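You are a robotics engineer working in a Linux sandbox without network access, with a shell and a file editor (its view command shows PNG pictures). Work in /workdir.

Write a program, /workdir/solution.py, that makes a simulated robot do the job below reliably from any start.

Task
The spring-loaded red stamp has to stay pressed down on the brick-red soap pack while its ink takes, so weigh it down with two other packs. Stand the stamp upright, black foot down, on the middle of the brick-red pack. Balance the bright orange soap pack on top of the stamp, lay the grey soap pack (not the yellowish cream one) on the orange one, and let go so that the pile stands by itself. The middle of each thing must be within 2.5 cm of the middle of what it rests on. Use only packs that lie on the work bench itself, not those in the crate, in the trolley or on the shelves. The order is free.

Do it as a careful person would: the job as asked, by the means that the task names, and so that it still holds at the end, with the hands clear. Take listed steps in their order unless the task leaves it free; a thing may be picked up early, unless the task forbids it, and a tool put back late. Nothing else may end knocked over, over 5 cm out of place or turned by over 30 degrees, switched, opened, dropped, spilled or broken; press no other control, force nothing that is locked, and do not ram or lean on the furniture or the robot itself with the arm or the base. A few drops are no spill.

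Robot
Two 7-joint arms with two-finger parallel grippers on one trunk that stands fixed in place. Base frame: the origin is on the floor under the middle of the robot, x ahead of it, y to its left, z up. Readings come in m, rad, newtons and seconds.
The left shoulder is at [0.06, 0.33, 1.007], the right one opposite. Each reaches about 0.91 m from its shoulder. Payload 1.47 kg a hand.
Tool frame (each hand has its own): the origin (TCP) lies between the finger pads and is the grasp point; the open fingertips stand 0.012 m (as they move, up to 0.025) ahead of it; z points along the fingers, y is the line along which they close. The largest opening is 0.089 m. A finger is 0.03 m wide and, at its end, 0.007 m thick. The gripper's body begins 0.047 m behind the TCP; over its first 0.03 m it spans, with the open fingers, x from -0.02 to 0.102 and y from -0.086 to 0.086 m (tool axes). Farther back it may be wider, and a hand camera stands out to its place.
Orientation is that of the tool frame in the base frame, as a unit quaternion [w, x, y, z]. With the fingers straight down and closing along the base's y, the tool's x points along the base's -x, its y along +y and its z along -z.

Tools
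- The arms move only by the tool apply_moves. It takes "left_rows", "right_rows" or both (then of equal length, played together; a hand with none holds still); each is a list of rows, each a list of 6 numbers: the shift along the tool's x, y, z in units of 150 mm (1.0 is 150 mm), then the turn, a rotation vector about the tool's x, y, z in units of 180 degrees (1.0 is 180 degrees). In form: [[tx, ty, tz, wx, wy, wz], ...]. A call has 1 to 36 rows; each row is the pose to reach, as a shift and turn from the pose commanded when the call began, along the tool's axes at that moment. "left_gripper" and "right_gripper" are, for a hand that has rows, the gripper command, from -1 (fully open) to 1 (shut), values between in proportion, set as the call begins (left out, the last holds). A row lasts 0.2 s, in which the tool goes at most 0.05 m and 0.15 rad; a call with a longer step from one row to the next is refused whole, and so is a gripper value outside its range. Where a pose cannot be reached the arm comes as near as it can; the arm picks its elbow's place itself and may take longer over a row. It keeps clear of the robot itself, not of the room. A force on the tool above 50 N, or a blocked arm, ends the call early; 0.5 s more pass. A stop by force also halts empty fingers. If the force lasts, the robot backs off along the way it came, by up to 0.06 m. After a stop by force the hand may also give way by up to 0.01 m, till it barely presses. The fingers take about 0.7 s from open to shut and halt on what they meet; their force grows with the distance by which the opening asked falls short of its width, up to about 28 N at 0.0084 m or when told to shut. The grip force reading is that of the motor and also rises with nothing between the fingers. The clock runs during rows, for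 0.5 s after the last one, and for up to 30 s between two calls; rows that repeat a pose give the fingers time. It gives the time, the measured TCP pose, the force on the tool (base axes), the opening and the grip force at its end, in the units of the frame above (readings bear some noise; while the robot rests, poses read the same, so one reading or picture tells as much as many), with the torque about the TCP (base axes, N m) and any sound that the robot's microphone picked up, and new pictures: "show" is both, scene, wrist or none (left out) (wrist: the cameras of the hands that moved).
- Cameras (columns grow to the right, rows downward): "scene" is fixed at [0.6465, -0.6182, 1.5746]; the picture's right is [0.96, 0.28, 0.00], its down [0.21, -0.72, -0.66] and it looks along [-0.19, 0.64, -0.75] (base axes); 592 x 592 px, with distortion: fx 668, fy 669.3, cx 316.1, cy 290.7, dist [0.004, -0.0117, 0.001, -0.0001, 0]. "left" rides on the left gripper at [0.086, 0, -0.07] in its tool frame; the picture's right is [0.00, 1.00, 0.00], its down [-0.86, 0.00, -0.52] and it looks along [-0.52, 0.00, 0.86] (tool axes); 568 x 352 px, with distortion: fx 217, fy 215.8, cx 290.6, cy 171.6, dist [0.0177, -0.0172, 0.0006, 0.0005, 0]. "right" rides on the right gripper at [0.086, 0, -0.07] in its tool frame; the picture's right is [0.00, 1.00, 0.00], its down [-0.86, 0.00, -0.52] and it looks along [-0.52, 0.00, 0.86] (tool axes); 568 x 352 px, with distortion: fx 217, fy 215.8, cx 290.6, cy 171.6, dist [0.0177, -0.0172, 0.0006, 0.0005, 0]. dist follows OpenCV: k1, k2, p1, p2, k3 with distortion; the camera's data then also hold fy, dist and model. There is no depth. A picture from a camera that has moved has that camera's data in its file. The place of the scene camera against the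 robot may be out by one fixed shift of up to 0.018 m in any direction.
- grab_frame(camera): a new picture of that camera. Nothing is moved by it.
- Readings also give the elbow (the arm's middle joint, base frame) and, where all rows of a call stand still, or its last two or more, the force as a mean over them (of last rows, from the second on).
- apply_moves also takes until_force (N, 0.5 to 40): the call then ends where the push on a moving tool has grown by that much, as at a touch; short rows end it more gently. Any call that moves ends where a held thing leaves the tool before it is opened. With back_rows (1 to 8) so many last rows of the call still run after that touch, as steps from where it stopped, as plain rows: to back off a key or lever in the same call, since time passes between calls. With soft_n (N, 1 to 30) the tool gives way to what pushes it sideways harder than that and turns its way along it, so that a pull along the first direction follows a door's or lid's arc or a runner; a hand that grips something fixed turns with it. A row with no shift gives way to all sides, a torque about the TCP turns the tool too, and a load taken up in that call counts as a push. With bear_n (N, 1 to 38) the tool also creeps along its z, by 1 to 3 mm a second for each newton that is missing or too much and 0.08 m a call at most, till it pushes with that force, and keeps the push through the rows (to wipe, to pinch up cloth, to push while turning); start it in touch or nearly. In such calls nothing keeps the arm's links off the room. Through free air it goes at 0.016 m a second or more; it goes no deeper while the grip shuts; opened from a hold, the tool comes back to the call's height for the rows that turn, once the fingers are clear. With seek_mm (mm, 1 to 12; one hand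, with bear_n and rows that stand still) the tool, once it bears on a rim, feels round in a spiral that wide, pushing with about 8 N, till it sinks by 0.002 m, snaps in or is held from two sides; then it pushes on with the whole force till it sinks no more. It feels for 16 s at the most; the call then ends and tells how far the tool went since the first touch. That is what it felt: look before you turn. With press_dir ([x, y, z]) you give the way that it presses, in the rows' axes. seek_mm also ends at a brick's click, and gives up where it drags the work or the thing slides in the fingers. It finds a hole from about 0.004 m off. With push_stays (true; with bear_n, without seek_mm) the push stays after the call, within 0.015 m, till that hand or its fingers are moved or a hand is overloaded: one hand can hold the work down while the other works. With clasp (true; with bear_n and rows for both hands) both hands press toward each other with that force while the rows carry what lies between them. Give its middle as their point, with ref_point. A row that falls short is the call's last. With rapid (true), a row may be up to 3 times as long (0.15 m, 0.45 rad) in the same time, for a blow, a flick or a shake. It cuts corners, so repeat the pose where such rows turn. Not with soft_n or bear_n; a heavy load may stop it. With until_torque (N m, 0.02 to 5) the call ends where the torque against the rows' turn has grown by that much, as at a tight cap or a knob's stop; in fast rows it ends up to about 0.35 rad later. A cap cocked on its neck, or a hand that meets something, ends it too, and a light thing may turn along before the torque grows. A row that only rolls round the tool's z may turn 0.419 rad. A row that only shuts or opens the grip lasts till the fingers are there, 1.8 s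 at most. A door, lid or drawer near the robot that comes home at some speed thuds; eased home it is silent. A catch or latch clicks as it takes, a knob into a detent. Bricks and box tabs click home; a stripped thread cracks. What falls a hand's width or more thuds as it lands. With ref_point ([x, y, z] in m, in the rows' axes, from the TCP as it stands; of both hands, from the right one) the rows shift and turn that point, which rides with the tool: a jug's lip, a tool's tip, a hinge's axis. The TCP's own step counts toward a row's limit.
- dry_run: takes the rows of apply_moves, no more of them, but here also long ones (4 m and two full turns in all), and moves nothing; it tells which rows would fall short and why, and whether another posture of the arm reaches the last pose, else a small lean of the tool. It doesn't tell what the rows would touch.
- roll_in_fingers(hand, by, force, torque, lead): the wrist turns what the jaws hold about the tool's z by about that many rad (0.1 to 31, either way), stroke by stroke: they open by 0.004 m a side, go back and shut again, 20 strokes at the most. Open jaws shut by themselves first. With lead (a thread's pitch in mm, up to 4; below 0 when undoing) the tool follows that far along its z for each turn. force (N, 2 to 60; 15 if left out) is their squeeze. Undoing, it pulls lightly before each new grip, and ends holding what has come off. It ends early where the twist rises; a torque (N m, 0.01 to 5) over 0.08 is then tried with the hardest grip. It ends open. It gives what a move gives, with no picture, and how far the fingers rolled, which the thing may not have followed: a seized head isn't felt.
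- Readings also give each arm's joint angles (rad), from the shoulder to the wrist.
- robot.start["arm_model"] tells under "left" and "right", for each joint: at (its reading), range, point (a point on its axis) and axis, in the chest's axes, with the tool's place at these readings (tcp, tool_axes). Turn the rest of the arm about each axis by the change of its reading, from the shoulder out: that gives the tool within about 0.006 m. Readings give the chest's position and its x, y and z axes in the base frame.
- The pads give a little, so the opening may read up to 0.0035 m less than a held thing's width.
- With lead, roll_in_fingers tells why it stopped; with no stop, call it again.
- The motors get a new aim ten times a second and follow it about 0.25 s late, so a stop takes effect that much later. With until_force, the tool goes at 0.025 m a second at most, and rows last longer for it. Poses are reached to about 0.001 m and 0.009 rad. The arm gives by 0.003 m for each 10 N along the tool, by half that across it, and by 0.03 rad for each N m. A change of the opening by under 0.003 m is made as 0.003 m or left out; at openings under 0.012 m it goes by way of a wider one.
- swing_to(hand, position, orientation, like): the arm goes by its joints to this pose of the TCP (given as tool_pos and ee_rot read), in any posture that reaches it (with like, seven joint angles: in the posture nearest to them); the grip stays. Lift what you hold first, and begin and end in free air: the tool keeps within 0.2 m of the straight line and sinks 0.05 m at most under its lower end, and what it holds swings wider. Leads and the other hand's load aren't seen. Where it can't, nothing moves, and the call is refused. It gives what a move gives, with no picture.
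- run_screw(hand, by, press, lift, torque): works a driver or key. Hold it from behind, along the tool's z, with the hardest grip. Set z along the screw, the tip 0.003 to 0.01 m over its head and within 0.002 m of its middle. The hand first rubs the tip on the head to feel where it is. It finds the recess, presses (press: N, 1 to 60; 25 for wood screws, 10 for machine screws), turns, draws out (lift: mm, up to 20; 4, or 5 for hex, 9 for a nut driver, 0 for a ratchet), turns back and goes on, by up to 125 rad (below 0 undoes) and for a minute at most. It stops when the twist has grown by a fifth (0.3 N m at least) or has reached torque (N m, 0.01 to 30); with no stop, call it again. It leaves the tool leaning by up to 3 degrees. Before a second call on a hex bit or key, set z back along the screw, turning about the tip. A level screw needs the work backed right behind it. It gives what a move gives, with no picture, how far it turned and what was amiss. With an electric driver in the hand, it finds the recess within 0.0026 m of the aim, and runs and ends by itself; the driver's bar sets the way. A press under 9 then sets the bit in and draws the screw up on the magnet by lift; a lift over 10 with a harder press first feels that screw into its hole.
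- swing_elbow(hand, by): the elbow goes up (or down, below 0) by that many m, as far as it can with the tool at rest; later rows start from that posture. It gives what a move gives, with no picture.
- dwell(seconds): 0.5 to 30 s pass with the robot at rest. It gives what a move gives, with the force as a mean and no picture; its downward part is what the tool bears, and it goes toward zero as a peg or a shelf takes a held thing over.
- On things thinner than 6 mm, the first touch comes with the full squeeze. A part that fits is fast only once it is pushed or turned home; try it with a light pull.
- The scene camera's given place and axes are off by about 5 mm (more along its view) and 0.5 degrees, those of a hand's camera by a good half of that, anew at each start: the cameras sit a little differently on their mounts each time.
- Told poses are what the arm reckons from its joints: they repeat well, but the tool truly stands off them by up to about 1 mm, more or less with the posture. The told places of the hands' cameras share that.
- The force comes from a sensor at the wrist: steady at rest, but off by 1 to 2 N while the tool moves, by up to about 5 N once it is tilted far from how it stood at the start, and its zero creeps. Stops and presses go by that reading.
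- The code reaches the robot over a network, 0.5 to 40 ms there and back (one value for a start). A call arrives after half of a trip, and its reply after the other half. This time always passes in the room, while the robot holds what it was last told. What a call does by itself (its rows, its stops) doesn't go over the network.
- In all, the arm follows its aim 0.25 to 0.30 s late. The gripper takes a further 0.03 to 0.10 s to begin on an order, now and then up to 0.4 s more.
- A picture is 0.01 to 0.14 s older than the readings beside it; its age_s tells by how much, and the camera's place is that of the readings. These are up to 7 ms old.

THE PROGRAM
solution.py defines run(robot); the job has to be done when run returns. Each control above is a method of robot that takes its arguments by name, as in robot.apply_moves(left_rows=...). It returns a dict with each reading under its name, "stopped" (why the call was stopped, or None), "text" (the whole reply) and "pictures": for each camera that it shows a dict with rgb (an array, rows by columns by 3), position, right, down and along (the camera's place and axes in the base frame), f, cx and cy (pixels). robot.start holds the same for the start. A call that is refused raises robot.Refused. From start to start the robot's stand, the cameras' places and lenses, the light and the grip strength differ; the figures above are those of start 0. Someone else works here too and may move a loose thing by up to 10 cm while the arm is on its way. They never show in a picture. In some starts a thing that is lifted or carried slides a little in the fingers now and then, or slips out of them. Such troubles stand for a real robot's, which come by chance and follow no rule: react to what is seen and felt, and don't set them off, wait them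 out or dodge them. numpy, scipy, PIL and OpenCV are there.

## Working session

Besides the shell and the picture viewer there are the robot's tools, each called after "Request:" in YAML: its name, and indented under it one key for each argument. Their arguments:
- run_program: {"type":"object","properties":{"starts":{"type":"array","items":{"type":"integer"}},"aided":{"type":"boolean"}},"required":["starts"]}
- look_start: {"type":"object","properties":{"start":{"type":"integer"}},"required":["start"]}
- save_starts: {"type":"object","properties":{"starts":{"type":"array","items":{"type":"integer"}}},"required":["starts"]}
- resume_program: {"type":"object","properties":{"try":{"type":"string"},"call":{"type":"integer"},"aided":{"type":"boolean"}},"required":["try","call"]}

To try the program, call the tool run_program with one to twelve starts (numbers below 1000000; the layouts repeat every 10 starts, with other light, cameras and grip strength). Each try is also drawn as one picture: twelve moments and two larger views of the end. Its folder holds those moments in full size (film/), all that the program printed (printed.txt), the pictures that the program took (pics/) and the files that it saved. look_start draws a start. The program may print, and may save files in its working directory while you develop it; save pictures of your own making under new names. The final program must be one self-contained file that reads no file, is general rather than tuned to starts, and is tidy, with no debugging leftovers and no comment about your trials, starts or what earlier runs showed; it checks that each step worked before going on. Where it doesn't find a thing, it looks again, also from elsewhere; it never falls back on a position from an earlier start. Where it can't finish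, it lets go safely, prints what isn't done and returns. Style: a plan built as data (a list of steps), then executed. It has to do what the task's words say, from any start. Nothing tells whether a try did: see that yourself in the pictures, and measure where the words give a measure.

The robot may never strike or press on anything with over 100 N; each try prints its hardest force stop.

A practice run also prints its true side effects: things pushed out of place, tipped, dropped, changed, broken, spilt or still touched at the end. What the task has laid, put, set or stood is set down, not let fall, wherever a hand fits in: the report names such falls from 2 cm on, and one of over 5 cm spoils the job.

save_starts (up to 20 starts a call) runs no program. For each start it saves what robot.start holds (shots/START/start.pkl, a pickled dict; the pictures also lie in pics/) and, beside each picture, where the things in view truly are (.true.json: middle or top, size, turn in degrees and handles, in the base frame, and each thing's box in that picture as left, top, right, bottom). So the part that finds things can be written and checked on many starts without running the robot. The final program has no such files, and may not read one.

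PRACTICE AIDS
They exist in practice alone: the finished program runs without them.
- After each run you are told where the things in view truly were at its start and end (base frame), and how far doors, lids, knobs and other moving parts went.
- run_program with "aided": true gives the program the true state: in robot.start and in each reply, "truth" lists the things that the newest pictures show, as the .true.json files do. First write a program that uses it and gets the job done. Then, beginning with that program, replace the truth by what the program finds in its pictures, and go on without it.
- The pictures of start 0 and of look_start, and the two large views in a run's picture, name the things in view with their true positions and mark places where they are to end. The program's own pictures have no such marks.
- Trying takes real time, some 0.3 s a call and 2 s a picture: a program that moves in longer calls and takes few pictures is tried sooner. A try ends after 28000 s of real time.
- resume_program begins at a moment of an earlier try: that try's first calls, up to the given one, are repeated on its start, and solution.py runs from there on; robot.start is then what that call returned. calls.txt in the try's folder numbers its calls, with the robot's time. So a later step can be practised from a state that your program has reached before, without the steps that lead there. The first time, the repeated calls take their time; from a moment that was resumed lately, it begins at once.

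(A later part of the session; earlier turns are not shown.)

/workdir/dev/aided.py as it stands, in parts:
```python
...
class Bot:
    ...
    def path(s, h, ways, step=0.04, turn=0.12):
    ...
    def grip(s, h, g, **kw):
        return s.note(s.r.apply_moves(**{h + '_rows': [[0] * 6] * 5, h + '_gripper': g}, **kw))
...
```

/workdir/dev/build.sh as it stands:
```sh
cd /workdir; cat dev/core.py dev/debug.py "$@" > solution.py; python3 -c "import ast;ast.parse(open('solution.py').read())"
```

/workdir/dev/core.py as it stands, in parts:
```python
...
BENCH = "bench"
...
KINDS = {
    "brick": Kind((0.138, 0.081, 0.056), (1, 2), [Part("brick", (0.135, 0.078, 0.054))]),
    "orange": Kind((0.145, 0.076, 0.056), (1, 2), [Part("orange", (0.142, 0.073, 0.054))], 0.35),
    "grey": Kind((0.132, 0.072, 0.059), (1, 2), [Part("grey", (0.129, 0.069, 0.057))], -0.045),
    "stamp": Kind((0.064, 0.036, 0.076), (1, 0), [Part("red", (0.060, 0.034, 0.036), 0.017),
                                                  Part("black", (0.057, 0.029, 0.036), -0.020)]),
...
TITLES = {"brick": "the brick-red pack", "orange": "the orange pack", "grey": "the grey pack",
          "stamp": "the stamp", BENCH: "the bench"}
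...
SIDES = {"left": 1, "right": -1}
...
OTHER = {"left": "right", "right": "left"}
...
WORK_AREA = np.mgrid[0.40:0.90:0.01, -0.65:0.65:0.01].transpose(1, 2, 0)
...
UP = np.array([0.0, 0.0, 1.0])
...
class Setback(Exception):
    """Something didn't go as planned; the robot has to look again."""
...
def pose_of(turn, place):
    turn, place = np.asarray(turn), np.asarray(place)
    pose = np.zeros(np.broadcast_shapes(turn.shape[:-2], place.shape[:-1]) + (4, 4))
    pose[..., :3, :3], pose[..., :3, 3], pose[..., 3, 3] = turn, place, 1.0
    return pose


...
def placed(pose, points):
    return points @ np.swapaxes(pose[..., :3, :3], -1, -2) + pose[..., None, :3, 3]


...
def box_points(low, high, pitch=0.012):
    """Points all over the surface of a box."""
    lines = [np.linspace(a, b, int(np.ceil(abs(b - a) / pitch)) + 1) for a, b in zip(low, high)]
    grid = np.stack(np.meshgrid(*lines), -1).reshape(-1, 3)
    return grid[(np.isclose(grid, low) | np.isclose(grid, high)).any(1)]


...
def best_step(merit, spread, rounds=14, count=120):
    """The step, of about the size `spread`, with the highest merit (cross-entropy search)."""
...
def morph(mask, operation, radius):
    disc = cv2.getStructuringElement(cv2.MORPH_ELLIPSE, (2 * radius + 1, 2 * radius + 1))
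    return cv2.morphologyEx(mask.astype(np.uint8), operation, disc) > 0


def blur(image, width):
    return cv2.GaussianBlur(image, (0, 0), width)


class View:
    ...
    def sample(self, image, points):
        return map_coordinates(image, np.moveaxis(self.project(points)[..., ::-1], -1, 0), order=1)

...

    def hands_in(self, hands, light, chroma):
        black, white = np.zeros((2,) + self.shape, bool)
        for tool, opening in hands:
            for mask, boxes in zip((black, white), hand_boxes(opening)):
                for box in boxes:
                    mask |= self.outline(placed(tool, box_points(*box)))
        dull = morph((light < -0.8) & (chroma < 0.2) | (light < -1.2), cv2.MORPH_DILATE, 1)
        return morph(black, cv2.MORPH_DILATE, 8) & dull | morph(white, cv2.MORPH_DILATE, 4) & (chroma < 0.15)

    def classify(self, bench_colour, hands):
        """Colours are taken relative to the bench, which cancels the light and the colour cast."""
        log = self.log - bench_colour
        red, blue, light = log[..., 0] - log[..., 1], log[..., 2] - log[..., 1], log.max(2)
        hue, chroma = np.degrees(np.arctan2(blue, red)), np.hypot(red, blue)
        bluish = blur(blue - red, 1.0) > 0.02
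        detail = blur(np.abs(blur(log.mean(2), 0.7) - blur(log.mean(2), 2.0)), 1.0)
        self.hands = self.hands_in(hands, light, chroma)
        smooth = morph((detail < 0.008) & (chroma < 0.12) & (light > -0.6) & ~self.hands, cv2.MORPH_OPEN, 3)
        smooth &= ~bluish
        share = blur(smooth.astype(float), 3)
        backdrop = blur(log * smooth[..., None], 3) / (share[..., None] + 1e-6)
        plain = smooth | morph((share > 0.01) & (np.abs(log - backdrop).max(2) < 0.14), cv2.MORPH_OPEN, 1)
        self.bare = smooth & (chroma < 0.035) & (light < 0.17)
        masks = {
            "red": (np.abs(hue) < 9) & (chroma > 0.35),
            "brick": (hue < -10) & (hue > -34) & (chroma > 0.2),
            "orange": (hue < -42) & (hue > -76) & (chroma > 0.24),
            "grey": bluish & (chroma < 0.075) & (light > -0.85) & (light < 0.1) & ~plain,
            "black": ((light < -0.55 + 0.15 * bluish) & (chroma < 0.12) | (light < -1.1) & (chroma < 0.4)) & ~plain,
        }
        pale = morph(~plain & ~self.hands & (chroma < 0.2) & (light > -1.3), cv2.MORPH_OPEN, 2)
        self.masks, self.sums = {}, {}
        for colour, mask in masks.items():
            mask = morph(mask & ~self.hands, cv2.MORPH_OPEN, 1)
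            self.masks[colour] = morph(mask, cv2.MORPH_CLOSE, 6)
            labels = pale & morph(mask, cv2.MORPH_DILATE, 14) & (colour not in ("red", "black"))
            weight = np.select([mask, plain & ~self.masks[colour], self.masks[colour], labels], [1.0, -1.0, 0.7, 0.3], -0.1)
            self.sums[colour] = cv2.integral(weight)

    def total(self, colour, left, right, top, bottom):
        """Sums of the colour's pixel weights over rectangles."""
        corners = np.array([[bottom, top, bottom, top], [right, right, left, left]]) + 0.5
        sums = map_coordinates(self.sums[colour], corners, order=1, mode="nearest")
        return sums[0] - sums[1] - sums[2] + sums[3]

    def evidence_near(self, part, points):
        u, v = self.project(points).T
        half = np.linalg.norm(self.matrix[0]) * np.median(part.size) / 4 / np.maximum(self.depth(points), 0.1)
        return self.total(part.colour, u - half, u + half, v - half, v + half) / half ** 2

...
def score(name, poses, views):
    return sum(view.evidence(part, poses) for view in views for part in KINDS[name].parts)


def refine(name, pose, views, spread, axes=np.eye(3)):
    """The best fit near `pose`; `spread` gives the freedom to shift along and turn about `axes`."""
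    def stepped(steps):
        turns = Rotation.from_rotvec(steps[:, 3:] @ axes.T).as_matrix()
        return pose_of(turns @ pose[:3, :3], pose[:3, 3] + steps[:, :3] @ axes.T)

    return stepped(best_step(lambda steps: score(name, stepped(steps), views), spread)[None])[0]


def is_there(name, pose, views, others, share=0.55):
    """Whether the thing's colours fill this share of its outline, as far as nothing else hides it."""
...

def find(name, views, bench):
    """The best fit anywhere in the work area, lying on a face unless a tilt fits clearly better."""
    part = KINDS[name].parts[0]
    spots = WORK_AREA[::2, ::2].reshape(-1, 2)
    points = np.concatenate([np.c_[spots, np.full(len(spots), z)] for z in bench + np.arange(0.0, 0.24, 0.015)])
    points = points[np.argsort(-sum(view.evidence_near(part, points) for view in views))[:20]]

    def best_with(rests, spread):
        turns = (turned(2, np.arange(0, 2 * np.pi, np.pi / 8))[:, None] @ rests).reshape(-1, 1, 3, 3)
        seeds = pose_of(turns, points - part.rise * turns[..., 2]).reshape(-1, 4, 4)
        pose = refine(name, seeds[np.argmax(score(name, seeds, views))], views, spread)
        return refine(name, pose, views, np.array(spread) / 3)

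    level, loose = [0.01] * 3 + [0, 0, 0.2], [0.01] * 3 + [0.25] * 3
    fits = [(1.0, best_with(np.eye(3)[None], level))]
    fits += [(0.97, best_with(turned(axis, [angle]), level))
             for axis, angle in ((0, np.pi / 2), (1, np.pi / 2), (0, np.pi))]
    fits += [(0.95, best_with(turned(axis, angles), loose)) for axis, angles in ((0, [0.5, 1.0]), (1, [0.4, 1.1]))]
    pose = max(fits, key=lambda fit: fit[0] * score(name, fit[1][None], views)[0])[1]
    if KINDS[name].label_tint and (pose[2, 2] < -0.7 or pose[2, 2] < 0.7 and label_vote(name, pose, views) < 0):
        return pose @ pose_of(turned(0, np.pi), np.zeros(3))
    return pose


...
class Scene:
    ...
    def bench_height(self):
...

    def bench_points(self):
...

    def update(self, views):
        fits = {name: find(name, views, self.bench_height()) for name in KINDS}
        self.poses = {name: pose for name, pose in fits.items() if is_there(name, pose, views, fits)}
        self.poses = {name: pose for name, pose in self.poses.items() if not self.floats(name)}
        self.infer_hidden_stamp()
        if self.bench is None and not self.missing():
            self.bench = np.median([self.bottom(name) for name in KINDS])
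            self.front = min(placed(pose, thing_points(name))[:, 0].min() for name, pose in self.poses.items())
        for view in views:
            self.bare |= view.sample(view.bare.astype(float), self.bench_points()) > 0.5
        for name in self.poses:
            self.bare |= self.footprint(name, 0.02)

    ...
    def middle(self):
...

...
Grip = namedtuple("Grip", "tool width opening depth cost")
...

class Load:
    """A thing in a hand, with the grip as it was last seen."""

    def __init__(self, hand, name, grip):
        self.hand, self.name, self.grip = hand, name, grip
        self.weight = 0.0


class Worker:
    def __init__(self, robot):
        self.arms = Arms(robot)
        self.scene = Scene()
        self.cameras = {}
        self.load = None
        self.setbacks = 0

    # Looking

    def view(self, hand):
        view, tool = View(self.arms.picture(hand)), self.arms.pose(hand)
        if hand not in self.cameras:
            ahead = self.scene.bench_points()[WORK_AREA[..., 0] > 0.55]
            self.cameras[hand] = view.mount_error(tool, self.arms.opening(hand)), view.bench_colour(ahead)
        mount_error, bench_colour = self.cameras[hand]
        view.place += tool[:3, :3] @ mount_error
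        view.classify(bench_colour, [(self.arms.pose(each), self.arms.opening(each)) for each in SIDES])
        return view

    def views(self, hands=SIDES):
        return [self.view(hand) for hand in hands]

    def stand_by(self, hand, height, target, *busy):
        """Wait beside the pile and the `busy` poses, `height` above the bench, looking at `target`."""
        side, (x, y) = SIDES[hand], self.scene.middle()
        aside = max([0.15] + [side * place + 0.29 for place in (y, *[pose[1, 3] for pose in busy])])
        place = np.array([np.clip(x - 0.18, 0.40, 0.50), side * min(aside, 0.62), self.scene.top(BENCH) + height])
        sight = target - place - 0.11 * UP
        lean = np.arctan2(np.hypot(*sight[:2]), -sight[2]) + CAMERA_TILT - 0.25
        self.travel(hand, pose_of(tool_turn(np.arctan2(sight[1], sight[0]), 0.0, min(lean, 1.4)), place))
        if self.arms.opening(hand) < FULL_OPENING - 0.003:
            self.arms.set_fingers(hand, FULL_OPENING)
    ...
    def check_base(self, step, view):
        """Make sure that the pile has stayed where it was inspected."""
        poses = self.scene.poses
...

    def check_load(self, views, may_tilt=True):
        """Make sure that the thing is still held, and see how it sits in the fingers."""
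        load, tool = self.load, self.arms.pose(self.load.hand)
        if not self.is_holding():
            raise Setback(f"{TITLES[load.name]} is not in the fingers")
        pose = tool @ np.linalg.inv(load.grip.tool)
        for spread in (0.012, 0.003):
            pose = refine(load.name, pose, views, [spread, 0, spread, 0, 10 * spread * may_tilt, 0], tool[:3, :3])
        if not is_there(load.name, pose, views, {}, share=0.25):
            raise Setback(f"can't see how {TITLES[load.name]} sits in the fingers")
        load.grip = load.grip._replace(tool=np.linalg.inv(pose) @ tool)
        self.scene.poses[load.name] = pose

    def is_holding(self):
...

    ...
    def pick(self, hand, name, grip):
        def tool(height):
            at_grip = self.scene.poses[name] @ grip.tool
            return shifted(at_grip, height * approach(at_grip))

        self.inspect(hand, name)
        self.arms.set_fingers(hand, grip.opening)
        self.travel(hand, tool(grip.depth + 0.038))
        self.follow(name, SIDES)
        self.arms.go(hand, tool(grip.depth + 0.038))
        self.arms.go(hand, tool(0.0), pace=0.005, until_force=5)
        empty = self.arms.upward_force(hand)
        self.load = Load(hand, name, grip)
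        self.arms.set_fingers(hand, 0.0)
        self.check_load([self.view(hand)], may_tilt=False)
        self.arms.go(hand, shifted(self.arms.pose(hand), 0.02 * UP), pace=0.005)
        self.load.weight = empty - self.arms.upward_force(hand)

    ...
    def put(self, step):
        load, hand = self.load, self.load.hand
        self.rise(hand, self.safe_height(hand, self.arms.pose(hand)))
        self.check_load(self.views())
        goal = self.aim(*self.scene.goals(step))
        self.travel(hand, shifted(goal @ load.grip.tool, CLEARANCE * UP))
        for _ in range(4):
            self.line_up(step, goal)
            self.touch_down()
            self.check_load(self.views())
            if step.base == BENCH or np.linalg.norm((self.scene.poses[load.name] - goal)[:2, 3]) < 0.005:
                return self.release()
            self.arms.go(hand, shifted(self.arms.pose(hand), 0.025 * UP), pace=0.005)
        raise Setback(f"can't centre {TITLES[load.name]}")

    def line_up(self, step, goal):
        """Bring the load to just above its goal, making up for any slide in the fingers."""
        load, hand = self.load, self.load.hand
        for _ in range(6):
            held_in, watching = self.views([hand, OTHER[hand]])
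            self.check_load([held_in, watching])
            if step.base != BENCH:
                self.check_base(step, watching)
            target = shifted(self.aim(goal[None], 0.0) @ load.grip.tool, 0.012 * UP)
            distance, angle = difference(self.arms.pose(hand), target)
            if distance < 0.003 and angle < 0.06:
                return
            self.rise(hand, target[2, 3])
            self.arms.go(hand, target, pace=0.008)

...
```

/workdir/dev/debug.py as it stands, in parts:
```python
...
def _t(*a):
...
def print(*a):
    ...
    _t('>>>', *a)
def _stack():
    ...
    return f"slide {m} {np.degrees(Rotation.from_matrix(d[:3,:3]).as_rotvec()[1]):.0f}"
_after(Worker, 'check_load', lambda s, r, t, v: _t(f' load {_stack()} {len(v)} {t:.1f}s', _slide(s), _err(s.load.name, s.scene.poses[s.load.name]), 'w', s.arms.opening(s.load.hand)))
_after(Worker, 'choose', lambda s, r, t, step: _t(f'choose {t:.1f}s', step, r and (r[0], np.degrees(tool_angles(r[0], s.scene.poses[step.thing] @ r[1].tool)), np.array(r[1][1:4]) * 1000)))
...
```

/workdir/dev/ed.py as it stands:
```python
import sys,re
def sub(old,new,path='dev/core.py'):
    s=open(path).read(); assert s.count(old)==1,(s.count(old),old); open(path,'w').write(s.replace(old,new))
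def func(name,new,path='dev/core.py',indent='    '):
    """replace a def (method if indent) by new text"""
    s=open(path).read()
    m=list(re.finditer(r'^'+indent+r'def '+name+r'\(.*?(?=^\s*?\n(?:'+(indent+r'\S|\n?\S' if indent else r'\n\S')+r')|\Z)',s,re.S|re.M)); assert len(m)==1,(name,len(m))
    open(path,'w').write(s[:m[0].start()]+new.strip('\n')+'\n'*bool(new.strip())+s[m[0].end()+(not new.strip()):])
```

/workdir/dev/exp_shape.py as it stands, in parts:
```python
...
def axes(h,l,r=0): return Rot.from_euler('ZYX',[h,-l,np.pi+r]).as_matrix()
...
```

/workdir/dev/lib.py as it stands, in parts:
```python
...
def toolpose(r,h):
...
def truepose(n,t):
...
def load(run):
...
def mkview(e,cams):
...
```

View /workdir/my/m.png

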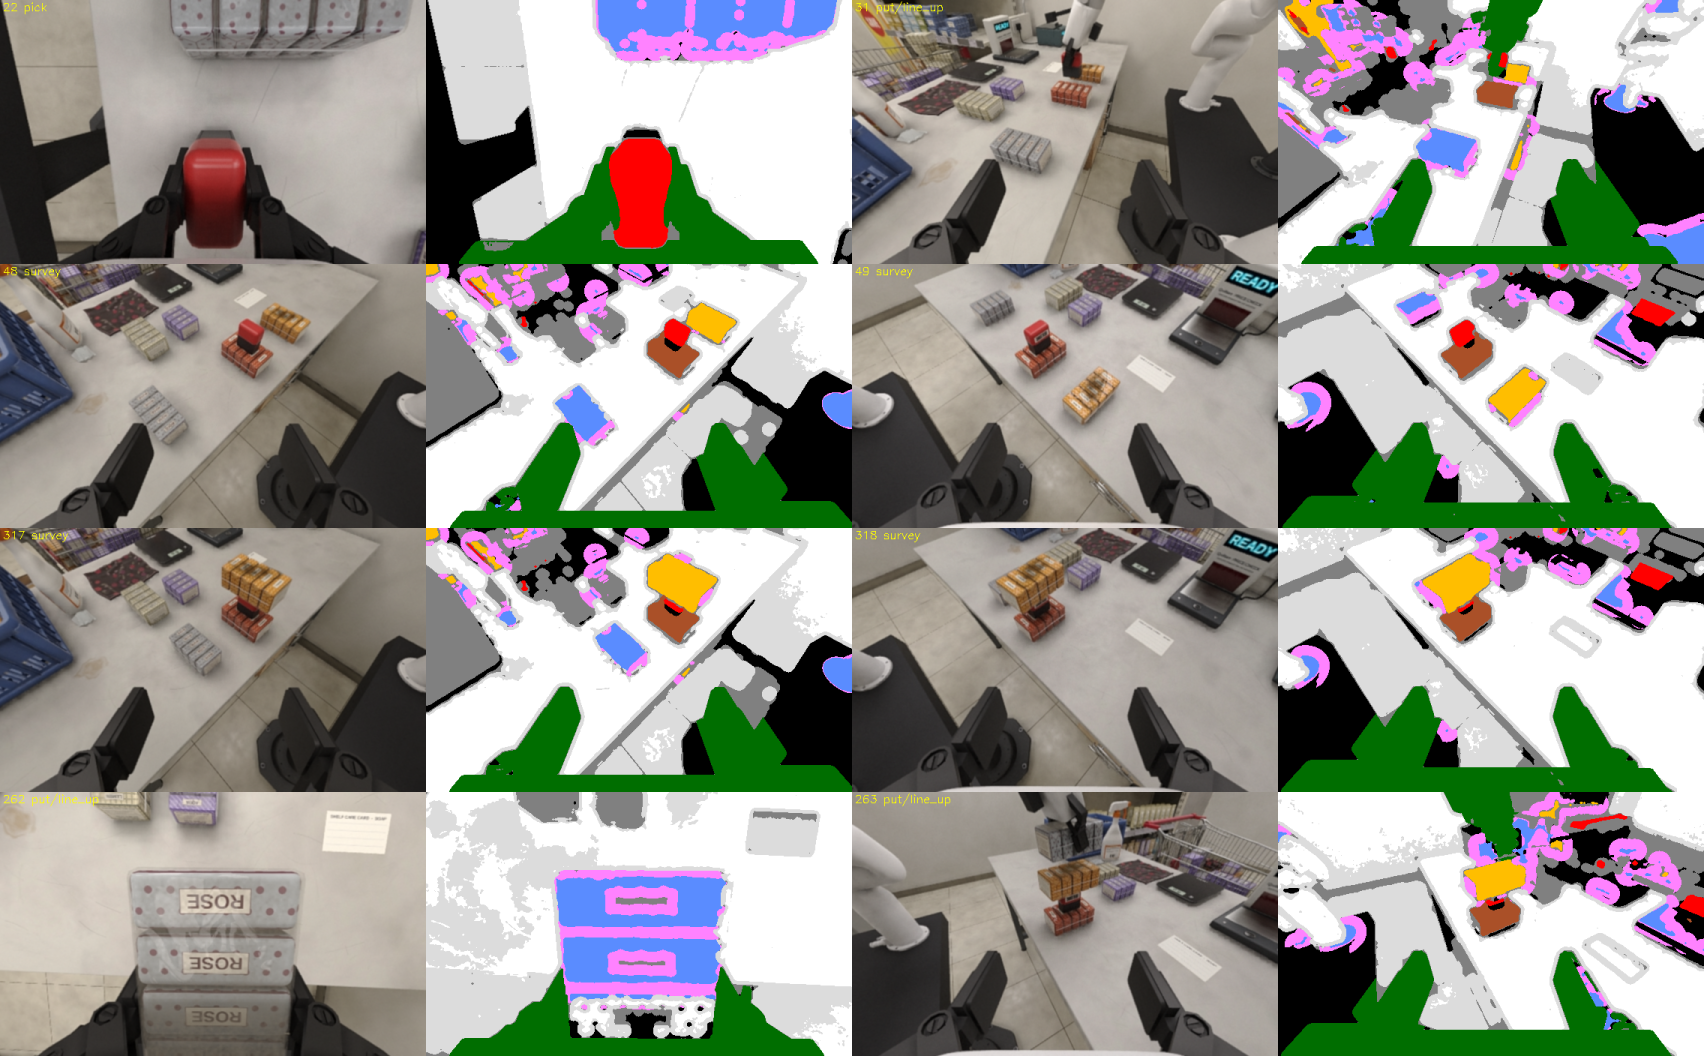

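```bash
cd /workdir && python3 - <<'E'
import sys; sys.path.insert(0,'dev')
from lib import *
log,cams=load('runs/012_start4')
es=[e for e in log if e['n'] in(48,49)]; vs=[mkview(e,cams) for e in es]
T=truepose('stamp',es[-1]['truth']['stamp'])
for k in range(2):
    f=find('stamp',vs,0.851); print(f[:3,3]*1000,f[2,:3],score('stamp',f[None],vs),score('stamp',T[None],vs),is_there('stamp',f,vs,{}),is_there('stamp',T,vs,{}))
part=KINDS['stamp'].parts[0]
spots = WORK_AREA[::2, ::2].reshape(-1, 2)
points = np.concatenate([np.c_[spots, np.full(len(spots), z)] for z in 0.851 + np.arange(0.0, 0.24, 0.015)])
ev=np.array([v.evidence_near(part,points) for v in vs]); o=np.argsort(-ev.sum(0))[:20]
print(np.c_[points[o]*1000,ev[:,o].T])
E
```

```text
[ 627.1 -308.5 1125.2] [0. 1. 0.] [4662.9] [1974.] False True
[ 627.1 -308.5 1125.2] [-0.  1.  0.] [4662.9] [1974.] False True
[[ 560.    10.   956.     3.8    3.8]
 [ 580.    10.   956.     3.8    3.8]
 [ 580.    10.   971.     4.     3.5]
 [ 560.    10.   971.     4.     3.5]
 [ 560.   -10.   956.     4.     3.4]
 [ 560.   -10.   971.     3.6    3.7]
 [ 580.   -10.   971.     3.4    3.5]
 [ 580.   -10.   956.     4.     2.9]
 [ 560.   -10.   941.     3.9    2.1]
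 [ 560.    10.   941.     2.4    3.6]
 [ 580.    10.   941.     2.4    3.5]
 [ 580.   -10.   941.     4.     1.9]
 [ 560.   -10.   986.     1.3    3.7]
 [ 580.    30.   956.     1.1    3.2]
 [ 600.    10.   956.     1.     3.1]
 [ 560.    10.   986.     3.8    0.3]
 [ 560.   -30.   956.     2.8    1.3]
 [ 580.   -30.   956.     3.3    0.7]
 [ 600.   -10.   941.     3.6    0.4]
 [ 860.  -310.  1031.     0.     4. ]]
```

```bash
cd /workdir && python3 - <<'E'
import sys; sys.path.insert(0,'dev')
from ed import *
sub('''def find(name, views, bench):
    """The best fit anywhere in the work area, lying on a face unless a tilt fits clearly better."""
    part = KINDS[name].parts[0]
    spots = WORK_AREA[::2, ::2].reshape(-1, 2)
    points = np.concatenate([np.c_[spots, np.full(len(spots), z)] for z in bench + np.arange(0.0, 0.24, 0.015)])
    points = points[np.argsort(-sum(view.evidence_near(part, points) for view in views))[:20]]
''','''def find(name, views, points):
    """The best fit near any of the points, lying on a face unless a tilt fits clearly better."""
    part = KINDS[name].parts[0]
    points = points[np.argsort(-sum(view.evidence_near(part, points) for view in views))[:20]]
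''')
sub('''    def update(self, views):
        fits = {name: find(name, views, self.bench_height()) for name in KINDS}
''','''    def search_points(self):
        """Points low over the whole bench, and higher up where the pile stands."""
        spots = self.bench_points()[::2, ::2].reshape(-1, 3)
        on_pile = spots[np.linalg.norm(spots[:, :2] - self.middle(), axis=1) < 0.12]
        return np.concatenate([(spots if rise < 0.1 else on_pile) + rise * UP for rise in np.arange(0.0, 0.24, 0.015)])

    def update(self, views):
        fits = {name: find(name, views, self.search_points()) for name in KINDS}
''')
sub('''def refine(name, pose, views, spread, axes=np.eye(3)):
    """The best fit near `pose`; `spread` gives the freedom to shift along and turn about `axes`."""
    def stepped(steps):
        turns = Rotation.from_rotvec(steps[:, 3:] @ axes.T).as_matrix()
        return pose_of(turns @ pose[:3, :3], pose[:3, 3] + steps[:, :3] @ axes.T)

    return stepped(best_step(lambda steps: score(name, stepped(steps), views), spread)[None])[0]
''','''def best_pose(merit, pose, spread, axes=np.eye(3)):
    """The best pose near `pose`; `spread` gives the freedom to shift along and turn about `axes`."""
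    def stepped(steps):
        turns = Rotation.from_rotvec(steps[:, 3:] @ axes.T).as_matrix()
        return pose_of(turns @ pose[:3, :3], pose[:3, 3] + steps[:, :3] @ axes.T)

    return stepped(best_step(lambda steps: merit(stepped(steps)), spread)[None])[0]


def refine(name, pose, views, spread, axes=np.eye(3)):
    return best_pose(lambda poses: score(name, poses, views), pose, spread, axes)
''')
sub('''        return morph(black, cv2.MORPH_DILATE, 8) & dull | morph(white, cv2.MORPH_DILATE, 4) & (chroma < 0.15)
''','''        in_sight = morph(black, cv2.MORPH_DILATE, 8) & dull | morph(white, cv2.MORPH_DILATE, 4) & (chroma < 0.15)
        return in_sight, (cv2.distanceTransform(np.uint8(~white), cv2.DIST_L2, 3) < 80) & (light < -0.2)
''')
sub('''    def hands_in(self, hands, light, chroma):
''','''    def hands_in(self, hands, light, chroma):
        """Masks of the hands and of the shade under them."""
''')
sub('''        self.hands = self.hands_in(hands, light, chroma)
        smooth = morph((detail < 0.008) & (chroma < 0.12) & (light > -0.6) & ~self.hands, cv2.MORPH_OPEN, 3)
        smooth &= ~bluish
''','''        self.hands, shade = self.hands_in(hands, light, chroma)
        smooth = morph((detail < 0.008) & (chroma < 0.12) & (light > -0.6) & ~self.hands, cv2.MORPH_OPEN, 3)
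        smooth &= ~bluish & ~shade
''')
sub('''    def total(self, colour,''','''    def patterns(self):
        """The fine detail in brightness and in redness, with the hands left out."""
        clear = ~morph(self.hands, cv2.MORPH_DILATE, 2)
        images = (self.log.mean(2), self.log[..., 0] - self.log[..., 1])
        means = [[blur(image * clear, width) / (blur(1.0 * clear, width) + 1e-6) for width in (2.5, 10)]
                 for image in images]
        return [(fine - coarse) * clear for fine, coarse in means]

    def total(self, colour,''')
s=open('dev/core.py').read()
a,b=s.index('class Load:'),s.index('class Worker:')
s=s[:a]+'''class Load:
    """A thing in a hand, with the grip as it was last seen."""

    def __init__(self, hand, name, grip):
        self.hand, self.name, self.grip = hand, name, grip
        self.weight = 0.0
        self.marks = self.looks = self.full_score = None

    def pose(self, tool):
        return tool @ np.linalg.inv(self.grip.tool)

    def looks_at(self, view, patterns, poses):
        looks = np.concatenate([view.sample(pattern, placed(poses, self.marks)) for pattern in patterns], -1)
        return looks / (np.linalg.norm(looks, axis=-1, keepdims=True) + 1e-9)

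    def memorise(self, view, tool):
        """Note where the thing sits in the fingers and how it looks there, before it is lifted."""
        pose = refine(self.name, self.pose(tool), [view], [0.006, 0, 0.006, 0, 0, 0], tool[:3, :3])
        self.grip = self.grip._replace(tool=np.linalg.inv(pose) @ tool)
        part = KINDS[self.name].parts[0]
        half = np.array(part.size) / 2
        points = box_points(-half, half, pitch=0.003)
        eye = (view.place - pose[:3, 3]) @ pose[:3, :3] - part.rise * UP
        points = points[(np.isclose(np.abs(points), half) & (np.sign(points) * eye > half)).any(1)] + part.rise * UP
        self.marks = points[view.sample(1.0 - view.hands, placed(pose, points)) > 0.9]
        self.looks = self.looks_at(view, view.patterns(), pose)
        self.full_score = max(score(self.name, pose[None], [view])[0], 1.0)

    def follow(self, view, tool):
        """Follow a slide between the fingers, by the thing's outline and by its pattern."""
        patterns = view.patterns()

        def merit(poses):
            return score(self.name, poses, [view]) / self.full_score + PW * self.looks_at(view, patterns, poses) @ self.looks

        def improved(pose, spread):
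            return best_pose(merit, pose, np.array([1, 0, 1, 0, 10, 0]) * spread, tool[:3, :3])

        fits = np.array([improved(start, 0.002) for start in (self.pose(tool), improved(self.pose(tool), 0.012))])
        self.grip = self.grip._replace(tool=np.linalg.inv(fits[np.argmax(merit(fits))]) @ tool)
        self.ncc = self.looks_at(view, patterns, self.pose(tool)) @ self.looks


PW = 0.5


'''+s[b:]
open('dev/core.py','w').write(s)
E
cat > dev/evalheld.py <<'E'
"""replay in-hand tracking on logged picks"""
import sys; sys.path.insert(0,'dev')
from lib import *
import core, sizes
seqs=[]
for r in sys.argv[2:]:
    old=int(r[5:8])<7
    log,cams=(sizes.load if old else load)(r); cur=None
    for e in log:
        if old:
            n,_,t=e['tag'].partition(':'); start=t=='grip'; held=n if t not in('far','near') else None
        else: n=held=e['held']; start=e['tag']=='pick' and held
        if n not in KINDS or not held or n not in e['truth']: continue
        T=truepose(n,e['truth'][n]); h=min(SIDES,key=lambda h:np.linalg.norm(toolpose(e['read'],h)[:3,3]-T[:3,3]))
        if h not in e['pictures'] or h not in cams or abs(e['read'][h+'_gripper_width']-KINDS[n].size[1])>.004: continue
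        e=dict(e,pictures={h:e['pictures'][h]})
        if start: cur=[]; seqs.append((r,n,h,cams,cur)) if e['truth'][n]['tilt']<2 else 0
        if cur is not None and seqs and seqs[-1][1]==n: cur.append(e)
for pw in map(float,sys.argv[1].split(',')):
  core.PW=pw; R={}
  for r,n,h,cams,es in seqs:
    if len(es)<2: continue
    tool=toolpose(es[0]['read'],h); T=truepose(n,es[0]['truth'][n]); g0=np.linalg.inv(T)@tool
    L=Load(h,n,Grip(g0,0,0,0,0)); L.memorise(mkview(es[0],cams),tool)
    for e in es[1:4]+es[4:][-1:]:
        tool=toolpose(e['read'],h); t=time.time(); L.follow(mkview(e,cams),tool); t=time.time()-t; p=L.pose(tool); tr=e['truth'][n]
        d=tool[:3,:3].T@(p[:3,3]+0.006*(n=='stamp')*p[:3,2]-tr['centre'])*1000; tilt=np.degrees(np.arccos(min(1,p[2,2])))
        p0=tool@np.linalg.inv(g0); slide=tool[:3,:3].T@(tr['centre']-p0[:3,3]-0.006*(n=='stamp')*p0[:3,2])*1000
        R.setdefault(n,[]).append([d[0],d[2],tilt-tr['tilt'],L.ncc])
        if np.linalg.norm(slide)>2.5 or np.abs(d).max()>4.5 or abs(tilt-tr['tilt'])>2.5: print(r[5:],n,e['tag'],'true slide',slide[[0,2]],'err',d[[0,2]],'tilt %.0f/%d ncc %.2f %.1fs'%(tilt,tr['tilt'],L.ncc,t))
  for n,l in R.items(): print('PW',pw,n,len(l),np.mean(l,0),np.std(l,0),np.min(l,0)[3].round(2))
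E
time python3 dev/evalheld.py 0.5 runs/012* runs/005* runs/004_start[1-5]
```

```text
012_start0 stamp put/line_up true slide [ 0.2 -0.4] err [-2.4  1.5] tilt 4/1 ncc 0.72 0.5s
012_start2 stamp put true slide [1.1 0.2] err [ 0.4 -5.4] tilt 11/5 ncc 0.63 0.4s
012_start4 grey let_go/put/line_up true slide [-1.4  3.7] err [0.2 2.9] tilt 1/2 ncc 0.91 0.7s
012_start5 stamp put/line_up true slide [ 0.4 -0.4] err [-1.8  1.3] tilt 4/0 ncc 0.68 0.4s
005_start1 stamp stamp:rise true slide [-13.3  36. ] err [0.7 1.2] tilt 1/0 ncc 0.71 0.6s
005_start1 stamp stamp:carry true slide [-13.9  36.4] err [0.8 0.4] tilt 1/1 ncc 0.51 0.6s
005_start1 stamp stamp:down true slide [-14.5  36. ] err [1.4 1. ] tilt 1/1 ncc 0.52 0.6s
005_start10 grey grey:lift true slide [-9.  18.4] err [-0.7  2.6] tilt 0/0 ncc 0.94 0.9s
005_start10 grey grey:rise true slide [-3.   4.3] err [-0.6  2.6] tilt 2/2 ncc 0.96 0.9s
005_start10 grey grey:carry true slide [-2.9  4.3] err [-1.1  2.9] tilt 3/2 ncc 0.92 0.9s
005_start10 grey grey:down true slide [-3.2  4.9] err [-0.5  2. ] tilt 3/2 ncc 0.92 0.9s
005_start3 stamp stamp:carry true slide [-0.4  3.1] err [-2.   1.3] tilt 0/2 ncc 0.75 0.6s
005_start3 grey grey:rise true slide [-2.3  3.9] err [0.2 2.9] tilt 1/1 ncc 0.95 0.7s
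005_start3 grey grey:carry true slide [-1.9  3.7] err [-0.   3.4] tilt 2/1 ncc 0.91 0.7s
005_start3 grey grey:down true slide [-2.   4.2] err [-0.1  2.7] tilt 1/1 ncc 0.91 0.7s
005_start4 stamp stamp:lift true slide [-3.3  7.9] err [1.  0.3] tilt 9/10 ncc 0.62 0.4s
005_start4 stamp stamp:rise true slide [-3.4  8. ] err [ 1.4 -0.4] tilt 8/10 ncc 0.55 0.4s
005_start4 stamp stamp:carry true slide [-5.4 11.5] err [-0.3  2.2] tilt 9/13 ncc 0.41 0.5s
005_start4 stamp stamp:down true slide [-5.  11.2] err [-1.2  2.8] tilt 8/13 ncc 0.41 0.6s
005_start4 orange orange:carry true slide [-1.   2.6] err [0.2 2.7] tilt 0/0 ncc 0.89 1.0s
005_start4 orange orange:down true slide [-1.3  2.8] err [0.5 2.3] tilt 0/0 ncc 0.89 0.7s
005_start8 stamp stamp:rise true slide [-1.   3.4] err [-0.1  1.3] tilt 4/4 ncc 0.82 0.4s
005_start8 stamp stamp:carry true slide [-2.8  5.9] err [-0.6  1.5] tilt 3/6 ncc 0.53 0.4s
005_start8 stamp stamp:down true slide [-2.7  6.1] err [0.3 0.5] tilt 4/6 ncc 0.48 0.4s
005_start8 grey grey:carry true slide [-2.5  4.2] err [-0.2  3.7] tilt 1/0 ncc 0.91 0.9s
005_start8 grey grey:down true slide [-2.4  4. ] err [-0.3  3.6] tilt 0/0 ncc 0.91 0.8s
004_start1 stamp stamp:carry true slide [-0.9  0.1] err [-1.3  0.6] tilt 5/0 ncc 0.61 0.5s
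004_start1 stamp stamp:down true slide [-0.7  0.3] err [-3.3  2. ] tilt 6/0 ncc 0.57 0.4s
004_start2 stamp stamp:carry true slide [-0.3  0.2] err [-3.9  2.7] tilt 4/0 ncc 0.73 0.4s
004_start2 stamp stamp:down true slide [-0.8 -0.1] err [-5.7  3.8] tilt 6/0 ncc 0.70 0.4s
004_start4 stamp stamp:carry true slide [-1.1  0.1] err [-1.5  2.4] tilt 4/0 ncc 0.65 0.4s
004_start4 stamp stamp:down true slide [-0.5 -0.1] err [-1.9  2.4] tilt 3/0 ncc 0.58 0.4s
004_start4 orange orange:rise true slide [-1.8  5.1] err [0.8 0.5] tilt 1/1 ncc 0.95 0.8s
004_start4 orange orange:carry true slide [-1.7  5.9] err [0.1 1.3] tilt 1/1 ncc 0.89 0.8s
004_start4 orange orange:down true slide [-2.2  6.3] err [0.6 0.9] tilt 0/1 ncc 0.88 0.7s
004_start4 grey grey:rise true slide [-0.   0.6] err [1.1 4.6] tilt 0/1 ncc 0.98 0.6s
004_start4 grey grey:carry true slide [0.1 0.2] err [0.7 5.3] tilt 0/0 ncc 0.92 0.6s
004_start4 grey grey:down true slide [0.6 0. ] err [0.4 5.3] tilt 0/0 ncc 0.89 0.6s
PW 0.5 stamp 50 [-0.3  1.   0.6  0.7] [1.5 1.3 2.3 0.2] 0.41
PW 0.5 orange 49 [0.4 1.9 0.1 0.9] [0.4 0.6 0.5 0. ] 0.88
PW 0.5 grey 47 [-0.1  3.2  0.1  0.9] [0.7 0.7 0.5 0. ] 0.89
real	1m45.670s
user	1m45.421s
sys	0m0.596s
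```

```bash
cd /workdir && python3 dev/evalheld.py 1.2 runs/012* runs/005* runs/004_start[1-5] | grep 'PW\|stamp' | cut -c1-120 && python3 - <<'E'
import sys; sys.path.insert(0,'dev')
from ed import *
func('check_load','''
    def check_load(self):
        """Make sure that the thing is still held, and see how it sits in the fingers."""
        load = self.load
        if not self.is_holding():
            raise Setback(f"{TITLES[load.name]} is not in the fingers")
        view, tool = self.view(load.hand), self.arms.pose(load.hand)
        if load.marks is None:
            load.memorise(view, tool)
        else:
            load.follow(view, tool)
        if not is_there(load.name, load.pose(tool), [view], {}, share=0.25):
            raise Setback(f"can't see how {TITLES[load.name]} sits in the fingers")
        self.scene.poses[load.name] = load.pose(tool)
''')
sub('self.check_load([self.view(hand)], may_tilt=False)','self.check_load()')
s=open('dev/core.py').read().replace('self.check_load(self.views())','self.check_load()'); open('dev/core.py','w').write(s)
sub('''            held_in, watching = self.views([hand, OTHER[hand]])
            self.check_load([held_in, watching])
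            if step.base != BENCH:
                self.check_base(step, watching)
''','''            self.check_load()
            if step.base != BENCH:
                self.check_base(step, self.view(OTHER[hand]))
''')
d='dev/debug.py'
sub("lambda s, r, t, v: _t(f' load {_stack()} {len(v)} {t:.1f}s'","lambda s, r, t: _t(f' load {_stack()} {t:.1f}s'",d)
E
```

```text
012_start0 stamp put/line_up true slide [0.5 0.3] err [-1.6  0.8] tilt 5/2 ncc 0.77 0.7s
012_start0 stamp put/line_up true slide [ 0.2 -0.4] err [-3.2  1.7] tilt 5/1 ncc 0.74 0.7s
012_start0 stamp put true slide [0.2 0.4] err [-3.2 -0.3] tilt 6/1 ncc 0.69 0.7s
012_start2 stamp put true slide [1.1 0.2] err [-0.  -5.3] tilt 12/5 ncc 0.64 0.4s
012_start4 stamp put/line_up true slide [ 0.2 -0.2] err [-4.8  3.1] tilt 6/0 ncc 0.73 0.7s
012_start4 stamp put true slide [0.5 0.5] err [-5.2  2.1] tilt 7/0 ncc 0.69 0.5s
012_start5 stamp put/line_up true slide [ 0.4 -0.4] err [-3.6  2. ] tilt 5/0 ncc 0.70 0.6s
012_start5 stamp put true slide [-0.2  0. ] err [-3.6  1.8] tilt 7/0 ncc 0.68 0.6s
005_start1 stamp stamp:rise true slide [-13.3  36. ] err [0.2 2.3] tilt 1/0 ncc 0.71 0.5s
005_start1 stamp stamp:carry true slide [-13.9  36.4] err [0.4 1.4] tilt 1/1 ncc 0.52 0.4s
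005_start1 stamp stamp:down true slide [-14.5  36. ] err [1.  1.8] tilt 1/1 ncc 0.52 0.4s
005_start10 stamp stamp:carry true slide [0.2 0.4] err [-2.3  0.5] tilt 4/0 ncc 0.73 0.5s
005_start10 stamp stamp:down true slide [-0.5  2.4] err [-4.9  2. ] tilt 4/2 ncc 0.73 0.5s
005_start3 stamp stamp:carry true slide [-0.4  3.1] err [-3.6  1.9] tilt 2/2 ncc 0.76 0.4s
005_start3 stamp stamp:down true slide [-0.4  2.3] err [-4.5  0.8] tilt 6/2 ncc 0.74 0.5s
005_start4 stamp stamp:lift true slide [-3.3  7.9] err [0.7 0.5] tilt 8/10 ncc 0.62 0.7s
005_start4 stamp stamp:rise true slide [-3.4  8. ] err [ 1.4 -1.1] tilt 7/10 ncc 0.56 0.7s
005_start4 stamp stamp:carry true slide [-5.4 11.5] err [-0.9  2.6] tilt 8/13 ncc 0.42 0.6s
005_start4 stamp stamp:down true slide [-5.  11.2] err [-2.4  3.8] tilt 7/13 ncc 0.42 0.6s
005_start8 stamp stamp:rise true slide [-1.   3.4] err [-0.2  1.5] tilt 4/4 ncc 0.82 0.7s
005_start8 stamp stamp:carry true slide [-2.8  5.9] err [-2.7  2.6] tilt 1/6 ncc 0.55 0.7s
005_start8 stamp stamp:down true slide [-2.7  6.1] err [-6.1  3.2] tilt 2/6 ncc 0.53 0.7s
004_start1 stamp stamp:carry true slide [-0.9  0.1] err [-4.7  5.3] tilt 5/0 ncc 0.66 0.6s
004_start1 stamp stamp:down true slide [-0.7  0.3] err [-5.1  4.2] tilt 7/0 ncc 0.59 0.7s
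004_start2 stamp stamp:carry true slide [-0.3  0.2] err [-5.3  3.3] tilt 5/0 ncc 0.75 0.6s
004_start2 stamp stamp:down true slide [-0.8 -0.1] err [-6.7  4.2] tilt 7/0 ncc 0.72 0.6s
004_start4 stamp stamp:carry true slide [-1.1  0.1] err [-2.6  3. ] tilt 5/0 ncc 0.66 0.7s
004_start4 stamp stamp:down true slide [-0.5 -0.1] err [-4.5  3.4] tilt 7/0 ncc 0.62 0.6s
PW 1.2 stamp 50 [-1.5  1.6  1.5  0.8] [2.3 1.6 3.2 0.2] 0.42
PW 1.2 orange 49 [0.4 1.9 0.1 0.9] [0.4 0.6 0.4 0. ] 0.88
PW 1.2 grey 47 [-0.1  3.3  0.1  0.9] [0.7 0.7 0.5 0. ] 0.89
```

```bash
cd /workdir && sed -i 's/    if len(es)<2: continue/    if len(es)<2 or n not in __import__("os").environ.get("N",n): continue/' dev/evalheld.py && N=stamp python3 dev/evalheld.py 0,0.2 runs/012* runs/005* runs/004_start[1-5] | cut -c1-120; N=grey,orange python3 dev/evalheld.py 0.2 runs/012* runs/005* | grep PW
```

```text
012_start2 stamp put/line_up true slide [ 1.9 -0.2] err [ 3.2 -1.9] tilt 6/2 ncc 0.12 0.7s
005_start1 stamp stamp:rise true slide [-13.3  36. ] err [-1.4  1.4] tilt 3/0 ncc 0.66 0.6s
005_start1 stamp stamp:carry true slide [-13.9  36.4] err [  4.1 -24.3] tilt 68/1 ncc -0.02 0.6s
005_start1 stamp stamp:down true slide [-14.5  36. ] err [-3.1 -9.1] tilt 36/1 ncc -0.10 0.6s
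005_start10 stamp stamp:carry true slide [0.2 0.4] err [ 2.3 -1.1] tilt 4/0 ncc 0.57 0.4s
005_start10 stamp stamp:down true slide [-0.5  2.4] err [ 2.5 -1.3] tilt 5/2 ncc 0.59 0.5s
005_start3 stamp stamp:carry true slide [-0.4  3.1] err [ 2.2 -0.6] tilt 5/2 ncc 0.60 0.4s
005_start3 stamp stamp:down true slide [-0.4  2.3] err [2.8 0. ] tilt 5/2 ncc 0.54 0.5s
005_start4 stamp stamp:lift true slide [-3.3  7.9] err [0.1 0.2] tilt 12/10 ncc 0.34 0.4s
005_start4 stamp stamp:rise true slide [-3.4  8. ] err [-0.   0.2] tilt 10/10 ncc 0.43 0.4s
005_start4 stamp stamp:carry true slide [-5.4 11.5] err [ 1.4 -0.1] tilt 11/13 ncc 0.30 0.4s
005_start4 stamp stamp:down true slide [-5.  11.2] err [1.5 0.4] tilt 10/13 ncc 0.35 0.4s
005_start8 stamp stamp:rise true slide [-1.   3.4] err [-0.2  0.7] tilt 6/4 ncc 0.70 0.5s
005_start8 stamp stamp:carry true slide [-2.8  5.9] err [ 2.6 -1.4] tilt 11/6 ncc -0.03 0.5s
005_start8 stamp stamp:down true slide [-2.7  6.1] err [ 2.8 -1.7] tilt 9/6 ncc 0.26 0.4s
004_start1 stamp stamp:carry true slide [-0.9  0.1] err [ 3.  -0.5] tilt 5/0 ncc 0.25 0.5s
004_start1 stamp stamp:down true slide [-0.7  0.3] err [1.9 0.1] tilt 4/0 ncc 0.23 0.6s
004_start4 stamp stamp:carry true slide [-1.1  0.1] err [ 3.9 -0.6] tilt 6/0 ncc 0.24 0.4s
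004_start4 stamp stamp:down true slide [-0.5 -0.1] err [ 2.4 -0.1] tilt 5/0 ncc 0.32 0.4s
PW 0.0 stamp 50 [ 1.1 -0.3  3.7  0.6] [ 1.7  3.8 10.3  0.3] -0.1
005_start1 stamp stamp:rise true slide [-13.3  36. ] err [0.  1.5] tilt 0/0 ncc 0.70 0.4s
005_start1 stamp stamp:carry true slide [-13.9  36.4] err [0.7 0.4] tilt 1/1 ncc 0.51 0.4s
005_start1 stamp stamp:down true slide [-14.5  36. ] err [1.5 1. ] tilt 1/1 ncc 0.52 0.5s
005_start3 stamp stamp:carry true slide [-0.4  3.1] err [-0.1  0.5] tilt 2/2 ncc 0.71 0.4s
005_start4 stamp stamp:lift true slide [-3.3  7.9] err [1.1 0.2] tilt 9/10 ncc 0.61 0.4s
005_start4 stamp stamp:rise true slide [-3.4  8. ] err [ 1.2 -0.2] tilt 8/10 ncc 0.55 0.4s
005_start4 stamp stamp:carry true slide [-5.4 11.5] err [1.3 1. ] tilt 10/13 ncc 0.38 0.4s
005_start4 stamp stamp:down true slide [-5.  11.2] err [-0.2  2. ] tilt 8/13 ncc 0.39 0.4s
005_start8 stamp stamp:rise true slide [-1.   3.4] err [0.1 0.9] tilt 4/4 ncc 0.81 0.4s
005_start8 stamp stamp:carry true slide [-2.8  5.9] err [0.5 0.8] tilt 4/6 ncc 0.52 0.4s
005_start8 stamp stamp:down true slide [-2.7  6.1] err [ 1.6 -0.2] tilt 5/6 ncc 0.46 0.4s
PW 0.2 stamp 50 [ 0.7  0.7 -0.1  0.7] [1.  0.9 1.1 0.2] 0.38
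PW 0.2 orange 35 [0.3 2.  0.1 0.9] [0.3 0.6 0.6 0. ] 0.88
PW 0.2 grey 39 [-0.1  2.9  0.1  0.9] [0.7 0.5 0.6 0. ] 0.88
```

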